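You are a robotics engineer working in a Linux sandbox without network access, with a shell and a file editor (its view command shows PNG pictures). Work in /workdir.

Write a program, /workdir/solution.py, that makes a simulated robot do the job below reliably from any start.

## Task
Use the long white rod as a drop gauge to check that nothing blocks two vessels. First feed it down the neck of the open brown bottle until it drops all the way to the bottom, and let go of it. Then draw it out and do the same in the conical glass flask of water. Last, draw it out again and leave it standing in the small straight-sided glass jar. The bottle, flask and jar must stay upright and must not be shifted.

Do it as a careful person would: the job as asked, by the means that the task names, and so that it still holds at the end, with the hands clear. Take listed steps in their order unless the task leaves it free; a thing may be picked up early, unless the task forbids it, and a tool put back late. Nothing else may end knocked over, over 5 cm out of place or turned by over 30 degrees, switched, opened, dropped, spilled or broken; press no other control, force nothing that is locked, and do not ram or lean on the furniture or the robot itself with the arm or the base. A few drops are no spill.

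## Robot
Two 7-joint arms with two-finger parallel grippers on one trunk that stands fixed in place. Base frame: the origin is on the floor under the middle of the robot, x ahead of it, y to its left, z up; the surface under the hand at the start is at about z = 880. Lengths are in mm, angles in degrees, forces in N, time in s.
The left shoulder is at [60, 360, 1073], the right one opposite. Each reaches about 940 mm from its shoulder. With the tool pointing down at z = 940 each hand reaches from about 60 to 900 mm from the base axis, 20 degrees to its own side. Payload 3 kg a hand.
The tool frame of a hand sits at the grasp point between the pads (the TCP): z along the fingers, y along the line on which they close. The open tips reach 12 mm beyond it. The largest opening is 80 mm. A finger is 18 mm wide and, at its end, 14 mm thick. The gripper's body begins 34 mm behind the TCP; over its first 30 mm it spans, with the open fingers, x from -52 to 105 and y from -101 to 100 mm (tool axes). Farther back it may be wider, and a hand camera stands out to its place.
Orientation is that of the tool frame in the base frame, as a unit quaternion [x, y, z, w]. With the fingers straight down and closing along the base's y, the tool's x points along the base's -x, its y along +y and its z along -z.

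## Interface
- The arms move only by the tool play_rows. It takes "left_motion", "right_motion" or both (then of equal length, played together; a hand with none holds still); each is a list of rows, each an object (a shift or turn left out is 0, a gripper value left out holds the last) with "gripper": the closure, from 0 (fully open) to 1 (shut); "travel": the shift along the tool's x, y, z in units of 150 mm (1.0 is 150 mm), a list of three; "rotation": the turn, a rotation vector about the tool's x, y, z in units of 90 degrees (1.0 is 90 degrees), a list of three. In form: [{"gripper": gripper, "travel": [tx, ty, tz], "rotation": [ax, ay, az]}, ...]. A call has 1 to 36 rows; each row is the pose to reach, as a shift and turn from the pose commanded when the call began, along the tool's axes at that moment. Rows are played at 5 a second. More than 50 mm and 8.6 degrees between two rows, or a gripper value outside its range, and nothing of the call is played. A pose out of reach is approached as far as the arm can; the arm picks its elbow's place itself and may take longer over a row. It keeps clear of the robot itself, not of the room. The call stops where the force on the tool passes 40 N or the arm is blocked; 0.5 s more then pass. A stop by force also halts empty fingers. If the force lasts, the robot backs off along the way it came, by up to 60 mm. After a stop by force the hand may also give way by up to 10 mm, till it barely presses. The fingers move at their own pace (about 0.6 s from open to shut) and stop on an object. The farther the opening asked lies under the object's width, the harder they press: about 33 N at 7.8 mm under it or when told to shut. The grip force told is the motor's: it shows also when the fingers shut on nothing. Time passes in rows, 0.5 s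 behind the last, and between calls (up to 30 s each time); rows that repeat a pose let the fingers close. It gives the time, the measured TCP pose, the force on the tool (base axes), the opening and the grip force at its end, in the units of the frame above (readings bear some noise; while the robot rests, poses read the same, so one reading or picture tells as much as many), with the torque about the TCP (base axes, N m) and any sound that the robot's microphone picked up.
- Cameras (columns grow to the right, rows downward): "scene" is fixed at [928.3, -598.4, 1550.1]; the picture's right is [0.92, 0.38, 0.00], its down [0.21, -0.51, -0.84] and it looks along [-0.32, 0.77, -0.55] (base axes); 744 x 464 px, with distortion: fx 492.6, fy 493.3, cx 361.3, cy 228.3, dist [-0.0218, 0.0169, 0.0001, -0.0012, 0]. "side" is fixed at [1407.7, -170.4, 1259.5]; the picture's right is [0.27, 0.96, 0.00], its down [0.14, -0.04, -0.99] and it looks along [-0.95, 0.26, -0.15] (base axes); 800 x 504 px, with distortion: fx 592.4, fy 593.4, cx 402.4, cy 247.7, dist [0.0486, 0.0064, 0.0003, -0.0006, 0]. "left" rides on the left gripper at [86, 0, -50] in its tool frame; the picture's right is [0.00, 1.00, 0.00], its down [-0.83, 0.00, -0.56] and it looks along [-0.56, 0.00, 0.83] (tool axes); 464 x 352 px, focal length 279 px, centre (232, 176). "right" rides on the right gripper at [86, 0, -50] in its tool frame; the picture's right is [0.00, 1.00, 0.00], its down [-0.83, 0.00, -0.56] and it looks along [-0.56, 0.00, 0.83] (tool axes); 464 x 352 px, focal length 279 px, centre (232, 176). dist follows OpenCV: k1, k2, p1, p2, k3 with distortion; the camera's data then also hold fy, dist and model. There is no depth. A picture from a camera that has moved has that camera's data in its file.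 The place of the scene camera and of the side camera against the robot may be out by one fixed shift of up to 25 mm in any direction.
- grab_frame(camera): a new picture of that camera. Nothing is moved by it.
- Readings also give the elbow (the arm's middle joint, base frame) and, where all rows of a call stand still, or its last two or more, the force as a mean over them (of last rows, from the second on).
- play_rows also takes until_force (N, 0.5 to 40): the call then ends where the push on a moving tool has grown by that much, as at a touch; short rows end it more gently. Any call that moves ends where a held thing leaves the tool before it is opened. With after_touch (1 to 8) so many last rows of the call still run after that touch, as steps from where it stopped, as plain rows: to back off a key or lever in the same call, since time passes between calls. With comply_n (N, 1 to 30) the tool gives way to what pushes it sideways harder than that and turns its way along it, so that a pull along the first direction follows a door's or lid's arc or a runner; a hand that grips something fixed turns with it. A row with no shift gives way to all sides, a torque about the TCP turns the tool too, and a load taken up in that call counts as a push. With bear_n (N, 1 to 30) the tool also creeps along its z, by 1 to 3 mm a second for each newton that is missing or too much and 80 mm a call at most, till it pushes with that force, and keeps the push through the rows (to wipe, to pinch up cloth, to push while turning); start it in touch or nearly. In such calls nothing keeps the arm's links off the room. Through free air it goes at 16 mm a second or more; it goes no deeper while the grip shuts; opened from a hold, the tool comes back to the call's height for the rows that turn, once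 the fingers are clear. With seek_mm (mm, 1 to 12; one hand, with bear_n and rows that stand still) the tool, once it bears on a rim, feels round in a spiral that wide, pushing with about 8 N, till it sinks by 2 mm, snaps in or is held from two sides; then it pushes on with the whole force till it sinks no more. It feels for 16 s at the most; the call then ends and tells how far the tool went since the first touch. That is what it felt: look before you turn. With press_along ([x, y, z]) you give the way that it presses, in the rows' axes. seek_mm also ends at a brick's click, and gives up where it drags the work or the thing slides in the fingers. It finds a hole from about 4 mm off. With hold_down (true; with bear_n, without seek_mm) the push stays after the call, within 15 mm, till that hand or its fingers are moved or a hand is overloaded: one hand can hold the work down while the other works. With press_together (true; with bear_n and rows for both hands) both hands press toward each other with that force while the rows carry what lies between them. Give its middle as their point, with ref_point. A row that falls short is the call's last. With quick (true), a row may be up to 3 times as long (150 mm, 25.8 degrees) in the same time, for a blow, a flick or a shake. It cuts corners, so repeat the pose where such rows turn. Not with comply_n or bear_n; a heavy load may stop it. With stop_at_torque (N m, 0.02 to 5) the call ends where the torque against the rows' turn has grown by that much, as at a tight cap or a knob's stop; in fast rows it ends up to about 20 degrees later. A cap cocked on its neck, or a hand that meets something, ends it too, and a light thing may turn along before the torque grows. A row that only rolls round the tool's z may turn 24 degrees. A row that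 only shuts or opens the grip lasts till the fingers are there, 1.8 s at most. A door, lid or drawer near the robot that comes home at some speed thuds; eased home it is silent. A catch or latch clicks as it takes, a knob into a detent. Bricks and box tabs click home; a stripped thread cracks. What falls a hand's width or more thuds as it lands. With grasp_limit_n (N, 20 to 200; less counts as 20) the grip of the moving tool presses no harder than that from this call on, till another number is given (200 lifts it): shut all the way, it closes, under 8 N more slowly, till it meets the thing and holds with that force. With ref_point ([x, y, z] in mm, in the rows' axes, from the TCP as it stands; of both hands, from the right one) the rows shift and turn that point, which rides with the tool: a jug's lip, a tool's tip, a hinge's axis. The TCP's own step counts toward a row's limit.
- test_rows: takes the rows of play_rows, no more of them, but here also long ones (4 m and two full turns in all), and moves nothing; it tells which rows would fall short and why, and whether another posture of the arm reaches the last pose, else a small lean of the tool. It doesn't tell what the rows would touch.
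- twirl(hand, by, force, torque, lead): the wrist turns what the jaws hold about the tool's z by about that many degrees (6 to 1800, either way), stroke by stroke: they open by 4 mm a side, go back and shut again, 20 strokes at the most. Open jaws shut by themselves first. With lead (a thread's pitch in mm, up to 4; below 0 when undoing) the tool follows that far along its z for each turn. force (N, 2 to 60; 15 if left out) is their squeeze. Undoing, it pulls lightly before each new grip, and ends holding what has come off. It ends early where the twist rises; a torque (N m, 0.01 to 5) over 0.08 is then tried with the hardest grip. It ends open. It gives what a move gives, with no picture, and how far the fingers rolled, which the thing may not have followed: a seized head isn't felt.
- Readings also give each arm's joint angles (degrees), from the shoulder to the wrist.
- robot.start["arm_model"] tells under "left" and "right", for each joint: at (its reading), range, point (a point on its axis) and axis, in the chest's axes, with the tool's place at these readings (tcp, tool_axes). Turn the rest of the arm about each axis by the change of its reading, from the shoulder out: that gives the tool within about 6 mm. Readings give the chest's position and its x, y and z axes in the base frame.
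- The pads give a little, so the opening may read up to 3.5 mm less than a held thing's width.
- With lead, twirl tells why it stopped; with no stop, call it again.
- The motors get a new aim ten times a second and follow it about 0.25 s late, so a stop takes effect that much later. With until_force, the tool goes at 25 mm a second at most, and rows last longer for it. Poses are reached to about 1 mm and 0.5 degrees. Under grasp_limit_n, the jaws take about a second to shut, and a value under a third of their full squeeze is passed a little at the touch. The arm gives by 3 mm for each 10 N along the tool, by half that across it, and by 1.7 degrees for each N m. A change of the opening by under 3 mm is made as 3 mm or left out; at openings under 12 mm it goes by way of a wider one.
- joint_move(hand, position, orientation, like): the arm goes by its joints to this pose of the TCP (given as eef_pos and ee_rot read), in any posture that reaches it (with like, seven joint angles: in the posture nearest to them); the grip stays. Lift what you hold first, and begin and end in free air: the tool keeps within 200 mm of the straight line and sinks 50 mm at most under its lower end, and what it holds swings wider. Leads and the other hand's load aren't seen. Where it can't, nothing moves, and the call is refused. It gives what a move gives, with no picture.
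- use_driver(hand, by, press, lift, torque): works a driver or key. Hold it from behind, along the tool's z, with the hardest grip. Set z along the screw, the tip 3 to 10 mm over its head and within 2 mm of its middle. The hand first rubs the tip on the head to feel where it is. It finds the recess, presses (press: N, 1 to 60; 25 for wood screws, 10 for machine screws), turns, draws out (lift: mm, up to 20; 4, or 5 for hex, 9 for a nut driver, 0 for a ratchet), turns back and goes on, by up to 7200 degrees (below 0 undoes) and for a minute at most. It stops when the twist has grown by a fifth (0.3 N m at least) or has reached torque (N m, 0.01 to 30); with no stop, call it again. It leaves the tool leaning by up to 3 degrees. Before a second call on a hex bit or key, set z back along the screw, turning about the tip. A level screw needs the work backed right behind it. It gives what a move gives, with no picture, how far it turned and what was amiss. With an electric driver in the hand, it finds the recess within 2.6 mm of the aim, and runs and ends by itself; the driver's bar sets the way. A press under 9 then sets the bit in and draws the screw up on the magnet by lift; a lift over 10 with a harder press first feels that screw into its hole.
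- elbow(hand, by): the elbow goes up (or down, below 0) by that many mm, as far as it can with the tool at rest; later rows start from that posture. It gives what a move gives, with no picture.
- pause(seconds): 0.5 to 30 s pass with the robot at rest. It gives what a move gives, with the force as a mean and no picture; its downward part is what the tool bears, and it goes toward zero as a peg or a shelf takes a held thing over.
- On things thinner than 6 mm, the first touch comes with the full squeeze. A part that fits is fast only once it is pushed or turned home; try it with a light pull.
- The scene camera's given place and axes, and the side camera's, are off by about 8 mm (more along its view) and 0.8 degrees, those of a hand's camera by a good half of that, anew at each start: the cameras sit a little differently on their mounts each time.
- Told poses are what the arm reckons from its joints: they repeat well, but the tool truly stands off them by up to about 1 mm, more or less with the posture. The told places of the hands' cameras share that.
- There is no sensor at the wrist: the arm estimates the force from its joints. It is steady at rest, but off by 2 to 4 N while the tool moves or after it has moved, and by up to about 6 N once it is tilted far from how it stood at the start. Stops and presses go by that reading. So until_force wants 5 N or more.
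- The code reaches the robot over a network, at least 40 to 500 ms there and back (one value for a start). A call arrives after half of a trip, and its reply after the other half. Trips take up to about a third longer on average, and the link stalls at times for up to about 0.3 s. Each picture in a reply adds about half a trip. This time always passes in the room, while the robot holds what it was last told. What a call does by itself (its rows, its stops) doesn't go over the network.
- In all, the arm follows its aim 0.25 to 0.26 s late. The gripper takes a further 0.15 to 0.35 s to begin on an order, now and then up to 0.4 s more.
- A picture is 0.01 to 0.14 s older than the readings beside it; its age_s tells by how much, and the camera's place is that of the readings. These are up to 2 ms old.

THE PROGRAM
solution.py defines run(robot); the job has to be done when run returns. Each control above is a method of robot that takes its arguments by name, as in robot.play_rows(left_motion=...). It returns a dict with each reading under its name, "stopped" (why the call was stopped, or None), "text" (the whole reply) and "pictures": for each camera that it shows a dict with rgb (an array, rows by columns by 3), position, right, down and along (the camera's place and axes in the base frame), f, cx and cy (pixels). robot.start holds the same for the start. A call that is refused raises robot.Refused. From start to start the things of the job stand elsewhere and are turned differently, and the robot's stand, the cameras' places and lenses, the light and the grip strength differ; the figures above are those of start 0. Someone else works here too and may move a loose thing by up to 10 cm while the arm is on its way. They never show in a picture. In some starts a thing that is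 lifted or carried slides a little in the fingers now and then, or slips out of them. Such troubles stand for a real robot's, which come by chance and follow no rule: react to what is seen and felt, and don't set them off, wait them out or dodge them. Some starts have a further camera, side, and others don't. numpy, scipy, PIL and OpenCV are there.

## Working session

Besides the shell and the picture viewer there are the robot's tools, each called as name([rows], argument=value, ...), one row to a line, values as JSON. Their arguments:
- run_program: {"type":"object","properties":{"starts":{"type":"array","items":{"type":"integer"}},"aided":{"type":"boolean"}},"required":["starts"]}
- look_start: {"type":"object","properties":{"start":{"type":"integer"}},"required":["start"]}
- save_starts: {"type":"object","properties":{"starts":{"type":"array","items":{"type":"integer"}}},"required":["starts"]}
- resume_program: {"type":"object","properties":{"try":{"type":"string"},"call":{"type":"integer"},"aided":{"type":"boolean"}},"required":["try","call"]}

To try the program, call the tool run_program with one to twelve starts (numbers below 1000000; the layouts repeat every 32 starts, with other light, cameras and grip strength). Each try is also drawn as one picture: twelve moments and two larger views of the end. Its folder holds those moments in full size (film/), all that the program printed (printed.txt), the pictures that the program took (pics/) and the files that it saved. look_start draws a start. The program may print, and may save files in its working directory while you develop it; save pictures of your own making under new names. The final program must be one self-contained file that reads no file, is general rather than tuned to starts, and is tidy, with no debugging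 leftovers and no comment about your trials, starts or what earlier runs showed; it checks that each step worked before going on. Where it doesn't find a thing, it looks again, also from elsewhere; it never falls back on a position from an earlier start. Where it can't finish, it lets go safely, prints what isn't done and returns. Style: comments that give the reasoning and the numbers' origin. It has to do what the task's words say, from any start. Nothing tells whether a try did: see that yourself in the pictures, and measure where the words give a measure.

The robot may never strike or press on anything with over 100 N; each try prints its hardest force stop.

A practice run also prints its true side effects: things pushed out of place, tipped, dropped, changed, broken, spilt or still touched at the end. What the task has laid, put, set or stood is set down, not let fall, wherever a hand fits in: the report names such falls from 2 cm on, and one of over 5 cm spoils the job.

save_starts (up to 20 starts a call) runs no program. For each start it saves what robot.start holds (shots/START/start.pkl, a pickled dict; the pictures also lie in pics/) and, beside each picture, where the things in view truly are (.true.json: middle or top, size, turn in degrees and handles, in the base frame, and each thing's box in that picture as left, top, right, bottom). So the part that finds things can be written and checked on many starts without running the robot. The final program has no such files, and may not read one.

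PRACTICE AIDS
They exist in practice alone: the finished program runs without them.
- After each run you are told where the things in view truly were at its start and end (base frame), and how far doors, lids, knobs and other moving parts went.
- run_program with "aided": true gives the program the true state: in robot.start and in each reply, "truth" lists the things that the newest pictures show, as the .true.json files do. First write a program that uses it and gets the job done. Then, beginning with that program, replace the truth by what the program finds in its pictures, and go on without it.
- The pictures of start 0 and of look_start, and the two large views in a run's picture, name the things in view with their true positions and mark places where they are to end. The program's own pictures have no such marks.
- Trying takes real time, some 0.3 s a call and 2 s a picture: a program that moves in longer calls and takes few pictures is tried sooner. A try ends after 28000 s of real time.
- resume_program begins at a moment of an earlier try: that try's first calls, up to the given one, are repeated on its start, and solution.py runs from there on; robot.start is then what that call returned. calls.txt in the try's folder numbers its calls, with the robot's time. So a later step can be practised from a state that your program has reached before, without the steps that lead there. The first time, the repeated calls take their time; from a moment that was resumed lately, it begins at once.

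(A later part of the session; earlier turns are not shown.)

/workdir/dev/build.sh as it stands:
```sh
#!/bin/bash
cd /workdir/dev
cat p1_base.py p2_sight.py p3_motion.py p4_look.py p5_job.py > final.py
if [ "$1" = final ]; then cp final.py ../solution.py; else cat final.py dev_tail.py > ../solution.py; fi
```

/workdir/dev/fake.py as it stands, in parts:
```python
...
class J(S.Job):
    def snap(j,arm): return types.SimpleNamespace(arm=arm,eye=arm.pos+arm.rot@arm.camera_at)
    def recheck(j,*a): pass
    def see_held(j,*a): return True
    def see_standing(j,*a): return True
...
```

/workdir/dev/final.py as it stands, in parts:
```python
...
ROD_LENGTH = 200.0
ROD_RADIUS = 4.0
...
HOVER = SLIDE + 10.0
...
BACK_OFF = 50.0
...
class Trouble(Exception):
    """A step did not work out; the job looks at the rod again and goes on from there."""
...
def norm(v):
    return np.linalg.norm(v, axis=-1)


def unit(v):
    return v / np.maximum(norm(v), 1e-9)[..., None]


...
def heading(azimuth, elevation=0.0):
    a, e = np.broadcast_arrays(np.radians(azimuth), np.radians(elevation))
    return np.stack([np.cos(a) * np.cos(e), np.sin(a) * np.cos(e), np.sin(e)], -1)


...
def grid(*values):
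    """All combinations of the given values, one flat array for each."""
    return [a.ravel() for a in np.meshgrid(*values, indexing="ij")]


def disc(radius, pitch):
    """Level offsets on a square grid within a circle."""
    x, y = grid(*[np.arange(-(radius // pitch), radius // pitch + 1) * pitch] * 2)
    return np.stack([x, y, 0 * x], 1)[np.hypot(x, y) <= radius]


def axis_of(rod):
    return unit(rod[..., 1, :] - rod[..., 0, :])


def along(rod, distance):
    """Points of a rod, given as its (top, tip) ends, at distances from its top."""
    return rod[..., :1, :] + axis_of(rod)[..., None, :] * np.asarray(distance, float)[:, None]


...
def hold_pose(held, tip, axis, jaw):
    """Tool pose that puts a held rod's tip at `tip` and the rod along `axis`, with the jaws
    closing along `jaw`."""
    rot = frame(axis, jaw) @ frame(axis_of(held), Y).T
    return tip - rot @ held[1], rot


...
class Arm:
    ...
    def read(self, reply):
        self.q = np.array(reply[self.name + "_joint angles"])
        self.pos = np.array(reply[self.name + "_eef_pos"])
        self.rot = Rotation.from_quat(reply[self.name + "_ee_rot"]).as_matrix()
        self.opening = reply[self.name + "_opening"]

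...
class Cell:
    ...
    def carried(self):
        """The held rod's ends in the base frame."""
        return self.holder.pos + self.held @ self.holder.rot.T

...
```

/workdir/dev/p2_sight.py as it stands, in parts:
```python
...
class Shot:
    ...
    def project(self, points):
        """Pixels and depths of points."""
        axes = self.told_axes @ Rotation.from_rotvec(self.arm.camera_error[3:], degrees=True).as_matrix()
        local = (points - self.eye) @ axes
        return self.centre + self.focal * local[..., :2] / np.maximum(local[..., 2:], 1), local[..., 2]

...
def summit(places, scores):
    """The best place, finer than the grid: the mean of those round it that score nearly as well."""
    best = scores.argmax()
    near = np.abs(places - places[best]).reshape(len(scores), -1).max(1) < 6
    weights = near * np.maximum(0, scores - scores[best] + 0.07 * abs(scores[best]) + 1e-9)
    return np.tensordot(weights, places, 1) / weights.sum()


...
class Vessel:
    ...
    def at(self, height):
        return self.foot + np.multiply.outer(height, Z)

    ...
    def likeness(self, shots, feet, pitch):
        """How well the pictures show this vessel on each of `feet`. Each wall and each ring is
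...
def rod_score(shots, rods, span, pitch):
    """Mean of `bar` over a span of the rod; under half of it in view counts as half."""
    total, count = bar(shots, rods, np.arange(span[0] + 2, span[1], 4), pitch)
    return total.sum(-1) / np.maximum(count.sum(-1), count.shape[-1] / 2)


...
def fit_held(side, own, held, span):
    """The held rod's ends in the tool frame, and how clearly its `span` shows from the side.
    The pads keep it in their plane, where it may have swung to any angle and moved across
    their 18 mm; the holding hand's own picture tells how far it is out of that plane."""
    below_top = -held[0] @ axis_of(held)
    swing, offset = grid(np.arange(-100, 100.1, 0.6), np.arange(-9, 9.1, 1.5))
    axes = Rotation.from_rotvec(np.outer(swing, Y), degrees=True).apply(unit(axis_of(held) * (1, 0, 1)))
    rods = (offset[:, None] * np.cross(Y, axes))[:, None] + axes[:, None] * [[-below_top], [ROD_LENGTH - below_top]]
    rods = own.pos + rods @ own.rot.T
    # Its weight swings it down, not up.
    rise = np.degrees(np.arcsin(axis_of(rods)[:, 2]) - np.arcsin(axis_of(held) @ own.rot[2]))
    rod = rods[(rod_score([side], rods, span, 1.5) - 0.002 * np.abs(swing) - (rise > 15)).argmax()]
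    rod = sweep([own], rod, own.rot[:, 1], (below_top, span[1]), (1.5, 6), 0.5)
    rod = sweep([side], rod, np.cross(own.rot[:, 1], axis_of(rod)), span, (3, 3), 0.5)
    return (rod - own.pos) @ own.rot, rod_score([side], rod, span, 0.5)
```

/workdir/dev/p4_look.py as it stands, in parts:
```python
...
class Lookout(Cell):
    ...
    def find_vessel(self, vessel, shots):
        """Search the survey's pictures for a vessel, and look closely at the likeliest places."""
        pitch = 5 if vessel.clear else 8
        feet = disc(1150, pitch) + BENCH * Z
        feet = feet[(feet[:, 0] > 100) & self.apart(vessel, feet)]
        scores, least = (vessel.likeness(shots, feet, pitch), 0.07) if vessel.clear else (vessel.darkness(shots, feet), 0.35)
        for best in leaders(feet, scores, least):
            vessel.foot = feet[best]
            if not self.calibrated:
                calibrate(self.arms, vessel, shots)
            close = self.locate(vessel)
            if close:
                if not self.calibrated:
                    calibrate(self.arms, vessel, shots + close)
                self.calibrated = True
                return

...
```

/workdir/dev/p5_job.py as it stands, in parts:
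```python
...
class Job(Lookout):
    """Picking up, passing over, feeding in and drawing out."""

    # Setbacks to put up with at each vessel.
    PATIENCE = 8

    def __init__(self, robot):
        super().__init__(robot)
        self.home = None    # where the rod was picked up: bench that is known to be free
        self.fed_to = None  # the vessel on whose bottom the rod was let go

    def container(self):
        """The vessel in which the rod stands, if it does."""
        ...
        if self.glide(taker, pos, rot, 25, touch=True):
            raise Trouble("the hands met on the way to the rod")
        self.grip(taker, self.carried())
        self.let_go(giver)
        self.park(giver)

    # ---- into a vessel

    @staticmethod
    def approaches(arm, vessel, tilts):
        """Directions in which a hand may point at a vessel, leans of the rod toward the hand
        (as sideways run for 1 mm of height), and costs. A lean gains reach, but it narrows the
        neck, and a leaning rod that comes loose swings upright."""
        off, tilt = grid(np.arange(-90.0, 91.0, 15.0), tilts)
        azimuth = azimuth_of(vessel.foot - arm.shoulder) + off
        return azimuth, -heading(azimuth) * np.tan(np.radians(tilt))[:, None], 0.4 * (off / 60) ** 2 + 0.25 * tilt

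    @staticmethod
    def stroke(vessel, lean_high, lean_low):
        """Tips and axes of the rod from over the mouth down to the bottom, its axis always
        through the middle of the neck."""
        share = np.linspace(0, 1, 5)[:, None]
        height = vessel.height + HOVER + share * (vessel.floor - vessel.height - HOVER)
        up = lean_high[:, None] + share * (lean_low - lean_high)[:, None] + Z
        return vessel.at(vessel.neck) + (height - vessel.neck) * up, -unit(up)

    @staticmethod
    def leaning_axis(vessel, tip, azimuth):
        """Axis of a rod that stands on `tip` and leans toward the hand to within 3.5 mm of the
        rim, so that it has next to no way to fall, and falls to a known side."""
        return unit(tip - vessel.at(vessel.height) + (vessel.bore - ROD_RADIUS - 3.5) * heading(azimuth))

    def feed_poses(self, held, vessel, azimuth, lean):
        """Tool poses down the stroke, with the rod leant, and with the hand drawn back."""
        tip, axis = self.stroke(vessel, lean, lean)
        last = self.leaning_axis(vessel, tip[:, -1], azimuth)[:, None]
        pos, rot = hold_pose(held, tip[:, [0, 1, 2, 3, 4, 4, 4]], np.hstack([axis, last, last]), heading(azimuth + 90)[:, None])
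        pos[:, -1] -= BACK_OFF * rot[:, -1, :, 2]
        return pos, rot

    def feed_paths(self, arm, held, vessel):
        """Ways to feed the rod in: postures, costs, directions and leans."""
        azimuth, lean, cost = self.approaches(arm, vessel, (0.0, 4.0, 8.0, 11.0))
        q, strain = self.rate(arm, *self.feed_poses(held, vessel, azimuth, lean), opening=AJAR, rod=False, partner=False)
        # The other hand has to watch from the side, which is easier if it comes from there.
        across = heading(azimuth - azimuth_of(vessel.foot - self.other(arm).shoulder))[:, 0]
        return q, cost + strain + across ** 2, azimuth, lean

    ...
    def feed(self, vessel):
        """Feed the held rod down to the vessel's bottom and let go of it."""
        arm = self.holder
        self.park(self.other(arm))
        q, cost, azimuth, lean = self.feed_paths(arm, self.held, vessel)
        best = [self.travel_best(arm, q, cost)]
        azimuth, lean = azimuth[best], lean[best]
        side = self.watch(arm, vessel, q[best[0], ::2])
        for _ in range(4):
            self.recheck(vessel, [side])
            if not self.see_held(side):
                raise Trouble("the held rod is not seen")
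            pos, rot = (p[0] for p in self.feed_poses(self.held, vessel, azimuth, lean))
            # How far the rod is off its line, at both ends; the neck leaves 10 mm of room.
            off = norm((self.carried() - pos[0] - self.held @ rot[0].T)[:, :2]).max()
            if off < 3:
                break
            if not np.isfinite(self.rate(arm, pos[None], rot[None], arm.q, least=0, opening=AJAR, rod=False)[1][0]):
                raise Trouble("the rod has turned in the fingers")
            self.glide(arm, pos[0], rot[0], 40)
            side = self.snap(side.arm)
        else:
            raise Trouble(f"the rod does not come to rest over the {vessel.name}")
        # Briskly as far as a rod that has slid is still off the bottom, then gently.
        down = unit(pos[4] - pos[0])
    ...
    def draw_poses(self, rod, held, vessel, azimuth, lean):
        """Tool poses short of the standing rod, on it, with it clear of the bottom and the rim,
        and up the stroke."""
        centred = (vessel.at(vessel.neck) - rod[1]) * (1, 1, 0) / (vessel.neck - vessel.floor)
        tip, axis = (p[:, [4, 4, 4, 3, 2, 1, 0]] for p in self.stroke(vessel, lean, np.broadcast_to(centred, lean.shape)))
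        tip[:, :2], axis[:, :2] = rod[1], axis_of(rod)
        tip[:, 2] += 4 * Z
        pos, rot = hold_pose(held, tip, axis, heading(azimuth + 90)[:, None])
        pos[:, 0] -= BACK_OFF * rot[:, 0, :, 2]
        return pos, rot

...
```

View /tmp/m.png

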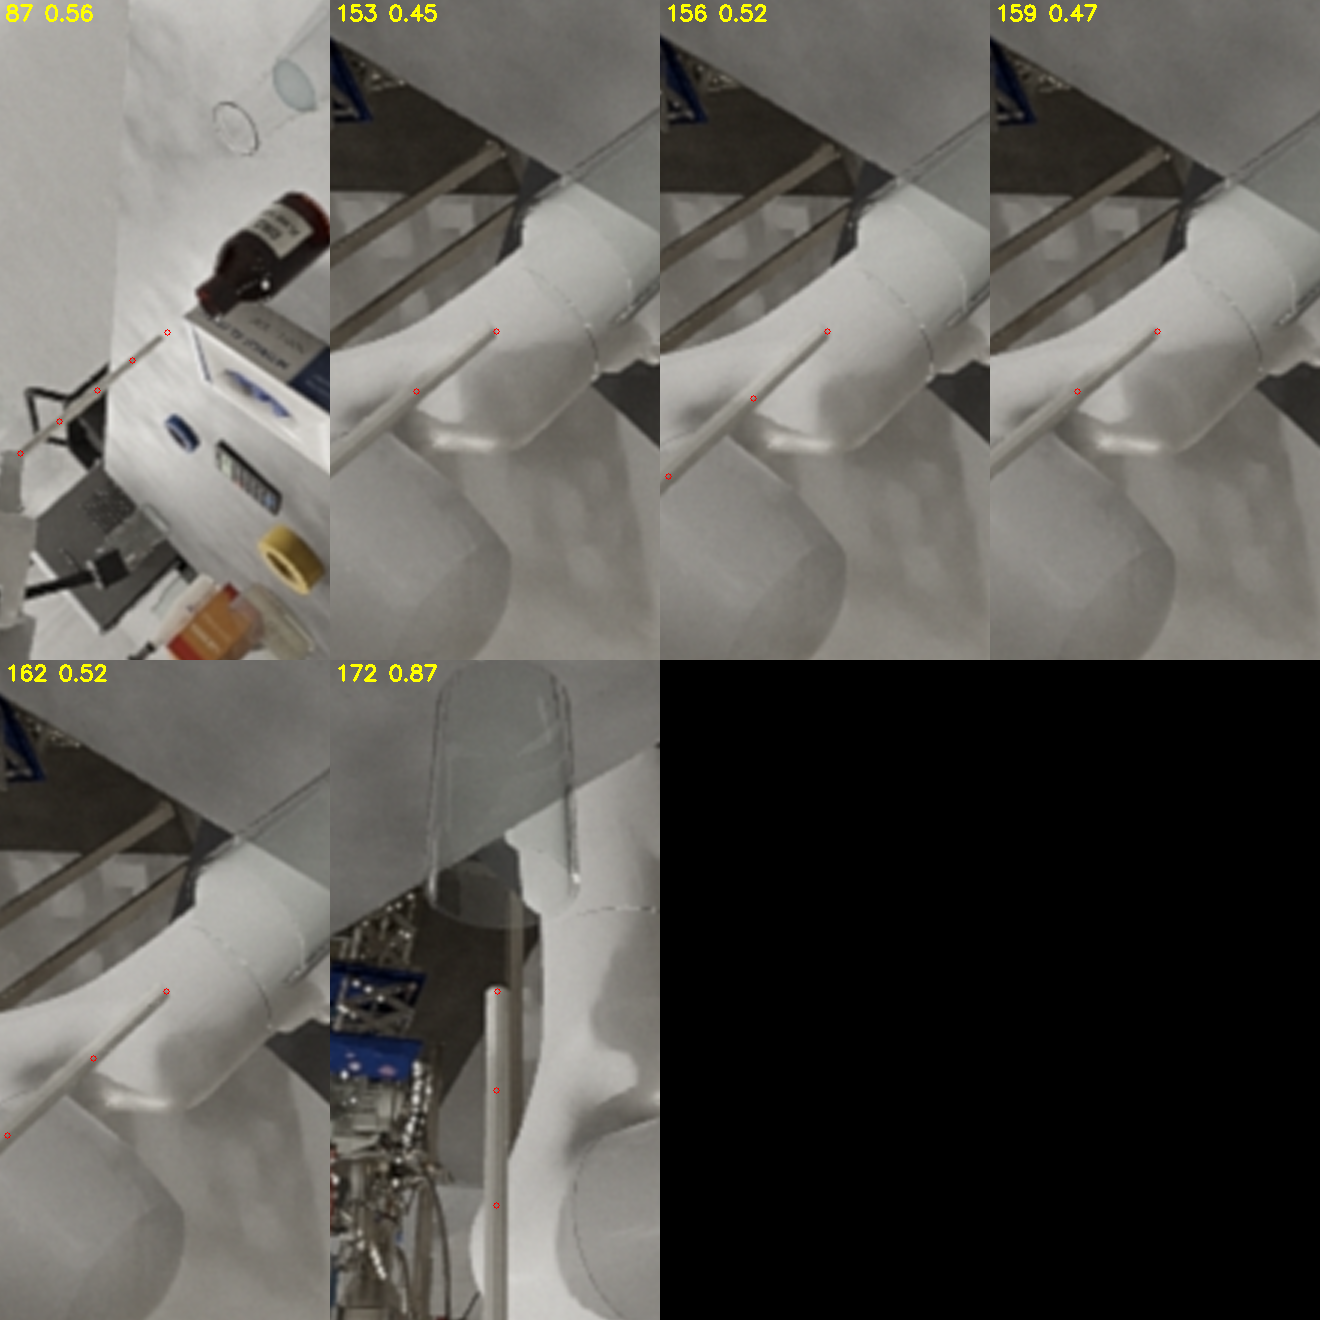

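```bash
cd /workdir/dev; export OMP_NUM_THREADS=1 OPENBLAS_NUM_THREADS=1; cat > stats.py <<'E'
import sys,re,glob,numpy as np
from collections import defaultdict
np.set_printoptions(precision=2,suppress=True,linewidth=170)
R=defaultdict(list)
for p in sys.argv[1:]:
  for f in glob.glob(f'/workdir/runs/{p}_*/trace.txt'):
    n=0
    for l in open(f):
        w=l.split()
        if w[0].isdigit(): n=w[0]
        if w[0] in('FIT','LIKE'):
            key=w[1] if w[0]=='FIT' else ' '.join(w[1:4])
            v=[float(x) for x in re.findall(r'-?\d+\.\d*',l[l.index('q='):])]
            if w[0]=='LIKE' and len(v)==3: v=[v[0],np.hypot(v[1],v[2])]
            R[key].append((v,f.split('/')[3]+':'+n))
for k,L in sorted(R.items()):
    q=np.array([v[0] for v,_ in L]); o=f'{k:28} n={len(L):3} q med {np.median(q):.2f} min {q.min():.2f} {L[q.argmin()][1]:16}'
    M=[(v,n) for v,n in L if len(v)>1]
    if M:
        e=np.abs([v[1:] for v,_ in M]); o+=f' err med {np.median(e,0)} max {e.max(0)} {M[e[:,0].argmax()][1]}'
    print(o)
E
python stats.py 008
python - <<'E'
s=open('p2_sight.py').read()
s=s.replace('''    below_top = -held[0] @ axis_of(held)
    swing, offset = grid(np.arange(-100, 100.1, 0.6), np.arange(-9, 9.1, 1.5))
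    axes = Rotation.from_rotvec(np.outer(swing, Y), degrees=True).apply(unit(axis_of(held) * (1, 0, 1)))
    rods = (offset[:, None] * np.cross(Y, axes))[:, None] + axes[:, None] * [[-below_top], [ROD_LENGTH - below_top]]
    rods = own.pos + rods @ own.rot.T
    # Its weight swings it down, not up.
    rise = np.degrees(np.arcsin(axis_of(rods)[:, 2]) - np.arcsin(axis_of(held) @ own.rot[2]))
    rod = rods[(rod_score([side], rods, span, 1.5) - 0.002 * np.abs(swing) - (rise > 15)).argmax()]
''','''    below_top = -held[0] @ axis_of(held)
    swing, offset = grid(np.arange(-100, 100.1, 0.5), np.arange(-9, 9.1, 1.5))
    axes = Rotation.from_rotvec(np.outer(swing, Y), degrees=True).apply(unit(axis_of(held) * (1, 0, 1)))
    pivots = along(held, [below_top]) * (1, 0, 1) + offset[:, None] * np.cross(Y, axes)
    rods = own.pos + (pivots[:, None] + axes[:, None] * [[-below_top], [ROD_LENGTH - below_top]]) @ own.rot.T
    # Small changes are likelier than large ones, and its weight swings it down, not up.
    rise = np.degrees(np.arcsin(axis_of(rods)[:, 2]) - np.arcsin(np.clip(axis_of(held) @ own.rot[2], -1, 1)))
    doubt = 0.002 * np.abs(swing) + 0.012 * np.abs(offset) + (rise > 15)
    rod = rods[(rod_score([side], rods, span, 1.5) - doubt).argmax()]
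''').replace("span, (3, 3), 0.5)\n    return (rod - own.pos)","span, (1.5, 2), 0.5)\n    return (rod - own.pos)")
open('p2_sight.py','w').write(s)

s=open('p4_look.py').read()
a=s.index('    def recheck'); b=s.index('    def see_held')
s=s[:a]+'''    def recheck(self, vessel, shot):
        """Make sure that the vessel stands where it did, to within 5 pixels. The little that it
        seems off to the side is taken over: the rod, seen in the same picture, is off alike."""
        feet = vessel.foot + disc(20, 1)
        scores = vessel.likeness([shot], feet, 0.7)
        foot = summit(feet, scores)
        if scores.max() < self.VESSEL_SEEN or norm(shot.project(foot)[0] - shot.project(vessel.foot)[0]) > 5:
            vessel.sure = False
            raise Trouble(f"the {vessel.name} is not seen in its place")
        across = unit(np.cross(Z, foot - shot.eye))
        vessel.foot = vessel.foot + across * ((foot - vessel.foot) @ across)

'''+s[b:]
s=s.replace("(vessel.likeness(shots, feet, pitch), 0.07)","(vessel.likeness(shots, feet, pitch), 0.05)")
open('p4_look.py','w').write(s)

s=open('p5_job.py').read()
s=s.replace("self.recheck(vessel, [side])","self.recheck(vessel, side)")
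s=s.replace("PATIENCE = 8","PATIENCE = 12")
a=s.index("    @staticmethod\n    def stroke"); b=s.index("    def feed_paths")
s=s[:a]+'''    @staticmethod
    def stroke(vessel, middle, lean_high, lean_low):
        """Tips and axes of the rod from over the mouth down to the bottom, its axis always
        through the point `middle` in the neck."""
        share = np.linspace(0, 1, 5)[:, None]
        height = vessel.height + HOVER + share * (vessel.floor - vessel.height - HOVER)
        up = lean_high[:, None] + share * (lean_low - lean_high)[:, None] + Z
        return middle[..., None, :] + (height - vessel.neck) * up, -unit(up)

    @staticmethod
    def leaning_axis(vessel, tip, azimuth):
        """Axis of a rod that stands on `tip` and leans toward the hand to within 3.5 mm of the
        rim, so that it has next to no way to fall, and falls to a known side."""
        return unit(tip - vessel.at(vessel.height) + (vessel.bore - ROD_RADIUS - 3.5) * heading(azimuth))

    def feed_poses(self, held, vessel, azimuth, lean):
        """Tool poses down the stroke, with the rod leant, and with the hand drawn back."""
        # In a wide vessel the rod goes down off the middle, so that it leans by 9 degrees only:
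        # at 15 its tip is apt to skid on the glass.
        aside = max(0, vessel.bore - ROD_RADIUS - (vessel.height - vessel.floor) * np.tan(np.radians(9)))
        tip, axis = self.stroke(vessel, vessel.at(vessel.neck) - aside * heading(azimuth), lean, lean)
        last = self.leaning_axis(vessel, tip[:, -1], azimuth)[:, None]
        pos, rot = hold_pose(held, tip[:, [0, 1, 2, 3, 4, 4, 4]], np.hstack([axis, last, last]),
                             heading(azimuth + 90)[:, None])
        pos[:, -1] -= BACK_OFF * rot[:, -1, :, 2]
        return pos, rot

'''+s[b:]
s=s.replace('''            # How far the rod is off its line, at both ends; the neck leaves 10 mm of room.
            off = norm((self.carried() - pos[0] - self.held @ rot[0].T)[:, :2]).max()
            if off < 3:
''','''            # The part of the rod that will pass the neck may be off its line by a third of the room there.
            off = along(self.carried(), (70, ROD_LENGTH)) - along(pos[0] + self.held @ rot[0].T, (70, ROD_LENGTH))
            if norm(off[:, :2]).max() < min(5, (vessel.bore - ROD_RADIUS) / 3):
''')
s=s.replace('''        centred = (vessel.at(vessel.neck) - rod[1]) * (1, 1, 0) / (vessel.neck - vessel.floor)
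        tip, axis = (p[:, [4, 4, 4, 3, 2, 1, 0]] for p in self.stroke(vessel, lean, np.broadcast_to(centred, lean.shape)))
''','''        middle = vessel.at(vessel.neck)
        centred = np.broadcast_to((middle - rod[1]) * (1, 1, 0) / (vessel.neck - vessel.floor), lean.shape)
        tip, axis = (p[:, [4, 4, 4, 3, 2, 1, 0]] for p in self.stroke(vessel, middle, lean, centred))
''')
open('p5_job.py','w').write(s)
E
./build.sh; python fake.py 0 18 25
```

```text
bottle locate p=0.5          n=  4 q med 0.66 min 0.58 008_start12:16   err med [1.01] max [3.4] 008_start12:16
bottle locate p=2            n=  4 q med 0.52 min 0.48 008_start12:16   err med [0.92] max [3.31] 008_start12:16
bottle recheck p=0.7         n= 10 q med 0.54 min 0.30 008_start18:89   err med [2.01] max [6.42] 008_start18:89
flask find_vessel p=5        n=  4 q med 0.18 min 0.12 008_start18:30   err med [3.24] max [5.] 008_start0:16
flask locate p=0.5           n=  4 q med 0.42 min 0.41 008_start0:20    err med [1.9] max [2.24] 008_start0:20
flask locate p=2             n=  4 q med 0.32 min 0.30 008_start18:34   err med [1.71] max [2.24] 008_start5:20
flask recheck p=0.7          n= 11 q med 0.33 min 0.30 008_start12:89   err med [3.18] max [7.72] 008_start18:122
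held_draw_out                n=  8 q med 0.65 min 0.43 008_start5:204   err med [1.25 0.55 0.25] max [ 2.9 28.5  6. ] 008_start12:80
held_feed                    n= 21 q med 0.68 min 0.45 008_start18:153  err med [1.4 0.4 0.5] max [4.6 4.6 1.5] 008_start18:159
held_pass_over               n=  8 q med 0.80 min 0.65 008_start5:44    err med [0.7  2.65 0.25] max [ 2.2 27.6  0.7] 008_start18:58
jar find_vessel p=5          n=  4 q med 0.27 min 0.09 008_start18:34   err med [2.53] max [4.] 008_start12:20
jar locate p=0.5             n=  4 q med 0.45 min 0.44 008_start12:24   err med [1.12] max [1.5] 008_start18:38
jar locate p=2               n=  4 q med 0.34 min 0.33 008_start12:24   err med [1.] max [2.83] 008_start12:24
jar recheck p=0.7            n=  8 q med 0.41 min 0.30 008_start5:224   err med [1.91] max [2.51] 008_start18:152
lying                        n= 16 q med 0.90 min 0.81 008_start18:48   err med [1.2  1.65 0.  ] max [4.6 7.1 0. ] 008_start5:30
standing_bottle              n=  8 q med 0.55 min 0.46 008_start5:163   err med [1.5  0.25 1.05] max [5.  1.8 3.5] 008_start18:106
standing_flask               n=  8 q med 0.49 min 0.39 008_start18:131  err med [1.55 0.25 0.5 ] max [2.2 0.4 1.5] 008_start12:105
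standing_jar                 n=  4 q med 0.47 min 0.39 008_start12:126  err med [1.85 0.9  0.55] max [2.1 1.1 2.5] 008_start5:233
0 ok 82 11 64 0.4 PICK:r-90 2.5 3.2 0.3 PASS:l40h214 0.3 0.6 w(360,33,4) FEED 5.2 2.2 w(360,33,4) DRAW:l30t0 2.5 4.4 0.2 PASS:r60h172 1.0 1.2 w(359,34,0) FEED 1.7 1.2 w(359,34,0) DRAW:r60t0 0.9 0.5 w(359,34,2) FEED
18 ok 90 12 56 4.7 PICK:l90 3.3 4.3 0.7 PASS:r30h236 2.4 0.9 0.1 PASS:l40h185 0.5 4.9 w(756,21,2) FEED 1.3 6.5 w(756,21,2) DRAW:l30t0 0.9 3.1 w(450,21,7) FEED 3.6 2.7 w(576,33,7) DRAW:l60t0 2.6 1.9 w(360,33,4) FEED
25 ok 81 12 49 1.6 PICK:r-90 2.9 1.3 0.3 PASS:l60h247 1.3 1.2 w(359,33,1) FEED 7.9 1.2 w(359,33,1) DRAW:l60t0 2.8 2.2 0.2 PASS:r60h216 2.6 1.2 w(359,33,10) FEED 3.1 1.2 w(359,33,10) DRAW:r60t4 0.6 0.4 w(359,34,3) FEED
```

```bash
cd /workdir/runs; grep -n "" 008_start12/trace.txt | sed -n '/:7[0-9] /,/:98 /p' | sed -e 's/^[0-9]*://' -e 's/ q=\[[^]]*\]//' -e 's/stopped in row \([0-9]*\) ([a-z]* hand): \(.\{30\}\).* p=/STOP r\1 \2 p=/' -e 's/\.0\b//g' | cut -c1-220; grep -B3 -A8 -E "held_pass_over.*along=-?2[0-9]" 008_*/trace.txt | sed -e 's/ q=\[[^]]*\]//' -e 's/\.0\b//g' | cut -c1-240
```

```text
70 146.1 joint_move left draw_out  p=[886.6, 180.4, 1079.8] F=[0.7, 0, -1.2] o=35.6 g=0 ROD [932, 168, 985] -57 5
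71 149.2 joint_move right look<watch<draw_out  p=[695.1, -328.5, 1349.6] F=[0.3, 2, 0.4] o=79.7 g=0.1 ROD [932, 168, 985] -57 5
72 151.3 joint_move right look<watch<draw_out  p=[857.7, -27.8, 1189.7] F=[-0.7, 0.9, 1.3] o=79.7 g=0 ROD [932, 168, 985] -57 5
73 151.3 grab_frame right snap<look<watch<draw_out  ROD [932, 168, 985] -57 5
74 151.3 grab_frame left snap<draw_out  ROD [932, 168, 985] -57 5
   FIT standing_bottle q=0.57 lat=1.4 along=0.3 dtilt=-3.5
   LIKE bottle recheck p=0.7 q=0.39 err=[2.24 0.23]
75 155 play_rows left glide<draw_out  p=[929.5, 170.3, 1057.9] F=[0.1, 0, -0.6] o=35.6 g=0 ROD [932, 168, 985] -57 5
76 157.1 play_rows left jaws<grip<draw_out  p=[929.9, 170.2, 1057.7] F=[0.5, 0.2, 0.2] o=7.8 g=33.7 ROD [932, 169, 985] -57 5
77 159.1 play_rows left glide<draw_out  p=[946.4, 165, 1059.6] F=[-0.3, 0.5, -0.3] o=7.8 g=34.3 ROD [942, 165, 987] -56 1 inhand_err=[-0.3 -1.2  1. ]
78 162.2 play_rows left glide<draw_out  p=[949.6, 165.2, 1147.1] F=[0.4, 0.3, -1.7] o=7.8 g=34.3 ROD [947, 164, 1074] -56 1 inhand_err=[ 0.3 -1.6  0.9]
79 162.2 grab_frame right snap<draw_out  ROD [947, 164, 1075] -56 1
80 162.2 grab_frame left snap<see_held<draw_out  ROD [947, 164, 1075] -56 1
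   FIT held_draw_out q=0.57 lat=2.9 along=-0.3 dtilt=-0.2
81 166.3 play_rows left glide<draw_out  p=[943.7, 166.4, 1237.4] F=[0.3, 0.1, -2.2] o=7.8 g=34 ROD [941, 166, 1165] -55 0 inhand_err=[ 1.3 -0.9 -2.1]
82 169.7 joint_move right park<feed  p=[696, -323.5, 1348] F=[-0.6, 1.9, 1.5] o=79.7 g=0.1 ROD [940, 166, 1164] -55 1 inhand_err=[ 2.  -0.7 -1.9]
83 172 joint_move right park<feed  p=[391.3, -480.1, 1338] F=[-0.3, 1.1, 1] o=79.7 g=0 ROD [941, 165, 1165] -54 1 inhand_err=[ 1.  -1.4 -1.5]
84 174 joint_move left feed  p=[735.5, -106.3, 1245.8] F=[-0.1, 1.3, -0.5] o=7.7 g=34 ROD [733, -106, 1173] -76 1 inhand_err=[ 1.5 -1.3 -1.7]
85 177.3 joint_move right look<watch<feed  p=[636.5, -279.6, 1211] F=[-0.1, 1.4, 0.3] o=79.7 g=0.1 ROD [734, -105, 1173] -76 1 inhand_err=[ 1.5 -1.  -1.9]
86 177.3 grab_frame right snap<look<watch<feed  ROD [734, -105, 1173] -76 1
   LIKE flask recheck p=0.7 q=0.32 err=[ 2.19 -2.66]
87 177.3 grab_frame left snap<see_held<feed  ROD [734, -105, 1173] -75 1
   FIT held_feed q=0.63 lat=1.4 along=0.2 dtilt=0.8
88 178.8 play_rows left glide<feed  p=[739.2, -109.8, 1244.8] F=[0.1, 0.5, -1.1] o=7.7 g=33.9 ROD [735, -108, 1172] -75 1 inhand_err=[ 1.  -1.3 -0.9]
89 178.8 grab_frame right snap<feed  ROD [735, -108, 1172] -75 1
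   LIKE flask recheck p=0.7 q=0.30 err=[ 1.47 -3.25]
90 178.8 grab_frame left snap<see_held<feed  ROD [735, -108, 1172] -75 1
   FIT held_feed q=0.52 lat=2.6 along=0.4 dtilt=-0.1
91 186.1 play_rows left glide<feed  p=[738, -108.5, 1101] F=[0.5, 0.6, 0.2] o=7.7 g=34 ROD [735, -107, 1028] -74 0 inhand_err=[ 1.7 -1.  -1.5]
92 193.4 play_rows left glide<feed STOP r33 the force on the tool changed  p=[737.4, -108.6, 1056.7] F=[1, 0.7, 0.6] o=7.6 g=33.6 ROD [735, -106, 984] -73 1 inhand_err=[ 1.7 -0.3 -2.1]
93 194.5 play_rows left glide<shift<feed  p=[737.9, -108.6, 1057.8] F=[0.4, 0.4, -0.6] o=7.6 g=34.1 ROD [735, -106, 985] -72 1 inhand_err=[ 1.9 -0.7 -2.6]
94 195.8 play_rows left glide<feed  p=[729.5, -104.3, 1057.8] F=[0.3, -0.3, -1] o=7.6 g=34 ROD [730, -104, 985] -72 3 inhand_err=[ 1.4 -0.8 -2. ]
95 197.8 play_rows left jaws<let_go<feed  p=[729.5, -104.4, 1057.8] F=[0.1, -0.2, -0.7] o=35.6 g=0 ROD [727, -102, 984] -72 4
96 199.5 play_rows left glide<shift<let_go<feed  p=[694, -80.9, 1082.7] F=[1, 1.8, -0.4] o=35.6 g=0 ROD [727, -102, 984] -72 4
97 199.5 grab_frame right snap<feed  ROD [727, -102, 984] -72 4
98 199.5 grab_frame left snap<feed  ROD [727, -102, 984] -72 4
008_start0/trace.txt-88 178.7 joint_move right look<pass_over  p=[578.5, 44.5, 1205.3] F=[2, -1.3, 1.2] o=79.7 g=0 ROD [697, 82, 1069] 35 95 inhand_err=[14.6  0.3 23.5]
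008_start0/trace.txt-89 178.7 grab_frame right snap<look<pass_over  ROD [697, 82, 1069] 35 95
008_start0/trace.txt-90 178.7 grab_frame left snap<see_held<pass_over  ROD [697, 82, 1069] 35 95
008_start0/trace.txt:   FIT held_pass_over q=0.87 lat=0.3 along=27.6 dtilt=-0.7
008_start0/trace.txt-91 181.6 play_rows right jaws<pass_over  p=[578.6, 44.5, 1205.3] F=[1.8, -1.3, 1.4] o=35.8 g=0.1 ROD [697, 82, 1069] 35 95 inhand_err=[ 0.6 -0.1  0.6]
008_start0/trace.txt-92 184.3 joint_move right pass_over  p=[708, -21.4, 1089.6] F=[-0.7, -1.3, 0.8] o=35.8 g=0 ROD [697, 82, 1069] 35 95 inhand_err=[ 0.4 -0.1  0.4]
008_start0/trace.txt-93 187.4 play_rows right glide<pass_over  p=[725.1, 17.2, 1062.8] F=[0, -3.9, 0.5] o=35.8 g=0 ROD [697, 82, 1069] 35 95 inhand_err=[ 0.6 -0.1  0.6]
008_start0/trace.txt-94 189.8 play_rows right jaws<grip<pass_over  p=[725, 17.3, 1061.8] F=[0.3, -3.6, 1] o=7.7 g=32.4 ROD [697, 82, 1069] 35 95 inhand_err=[ 0.5 -0.2  0.5]
008_start0/trace.txt-95 192.1 play_rows left jaws<let_go<pass_over  p=[657, 173.8, 1076.7] F=[-1.7, 0.2, -1.1] o=36 g=0.1 ROD [697, 82, 1069] 35 95 inhand_err=[-0.7  0.3 -0.5]
008_start0/trace.txt-96 194 play_rows left glide<shift<let_go<pass_over  p=[644.3, 212.7, 1105] F=[-2.7, -2.9, -1.4] o=36 g=0.1 ROD [697, 82, 1069] 35 95 inhand_err=[-0.5  0.3 -0.6]
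008_start0/trace.txt-97 196.7 joint_move left park<pass_over  p=[391.2, 480.8, 1337.7] F=[-2.1, 1.7, 0.1] o=36 g=0 ROD [696, 82, 1069] 35 95 inhand_err=[-0.2 -0.3 -1.1]
008_start0/trace.txt-98 199.1 joint_move right feed  p=[805.6, -153.1, 1280.2] F=[-0.8, -3.6, -0.4] o=7.4 g=33.1 ROD [776, -107, 1235] -5 50 inhand_err=[-0.3 -0.1 -0.6]
```

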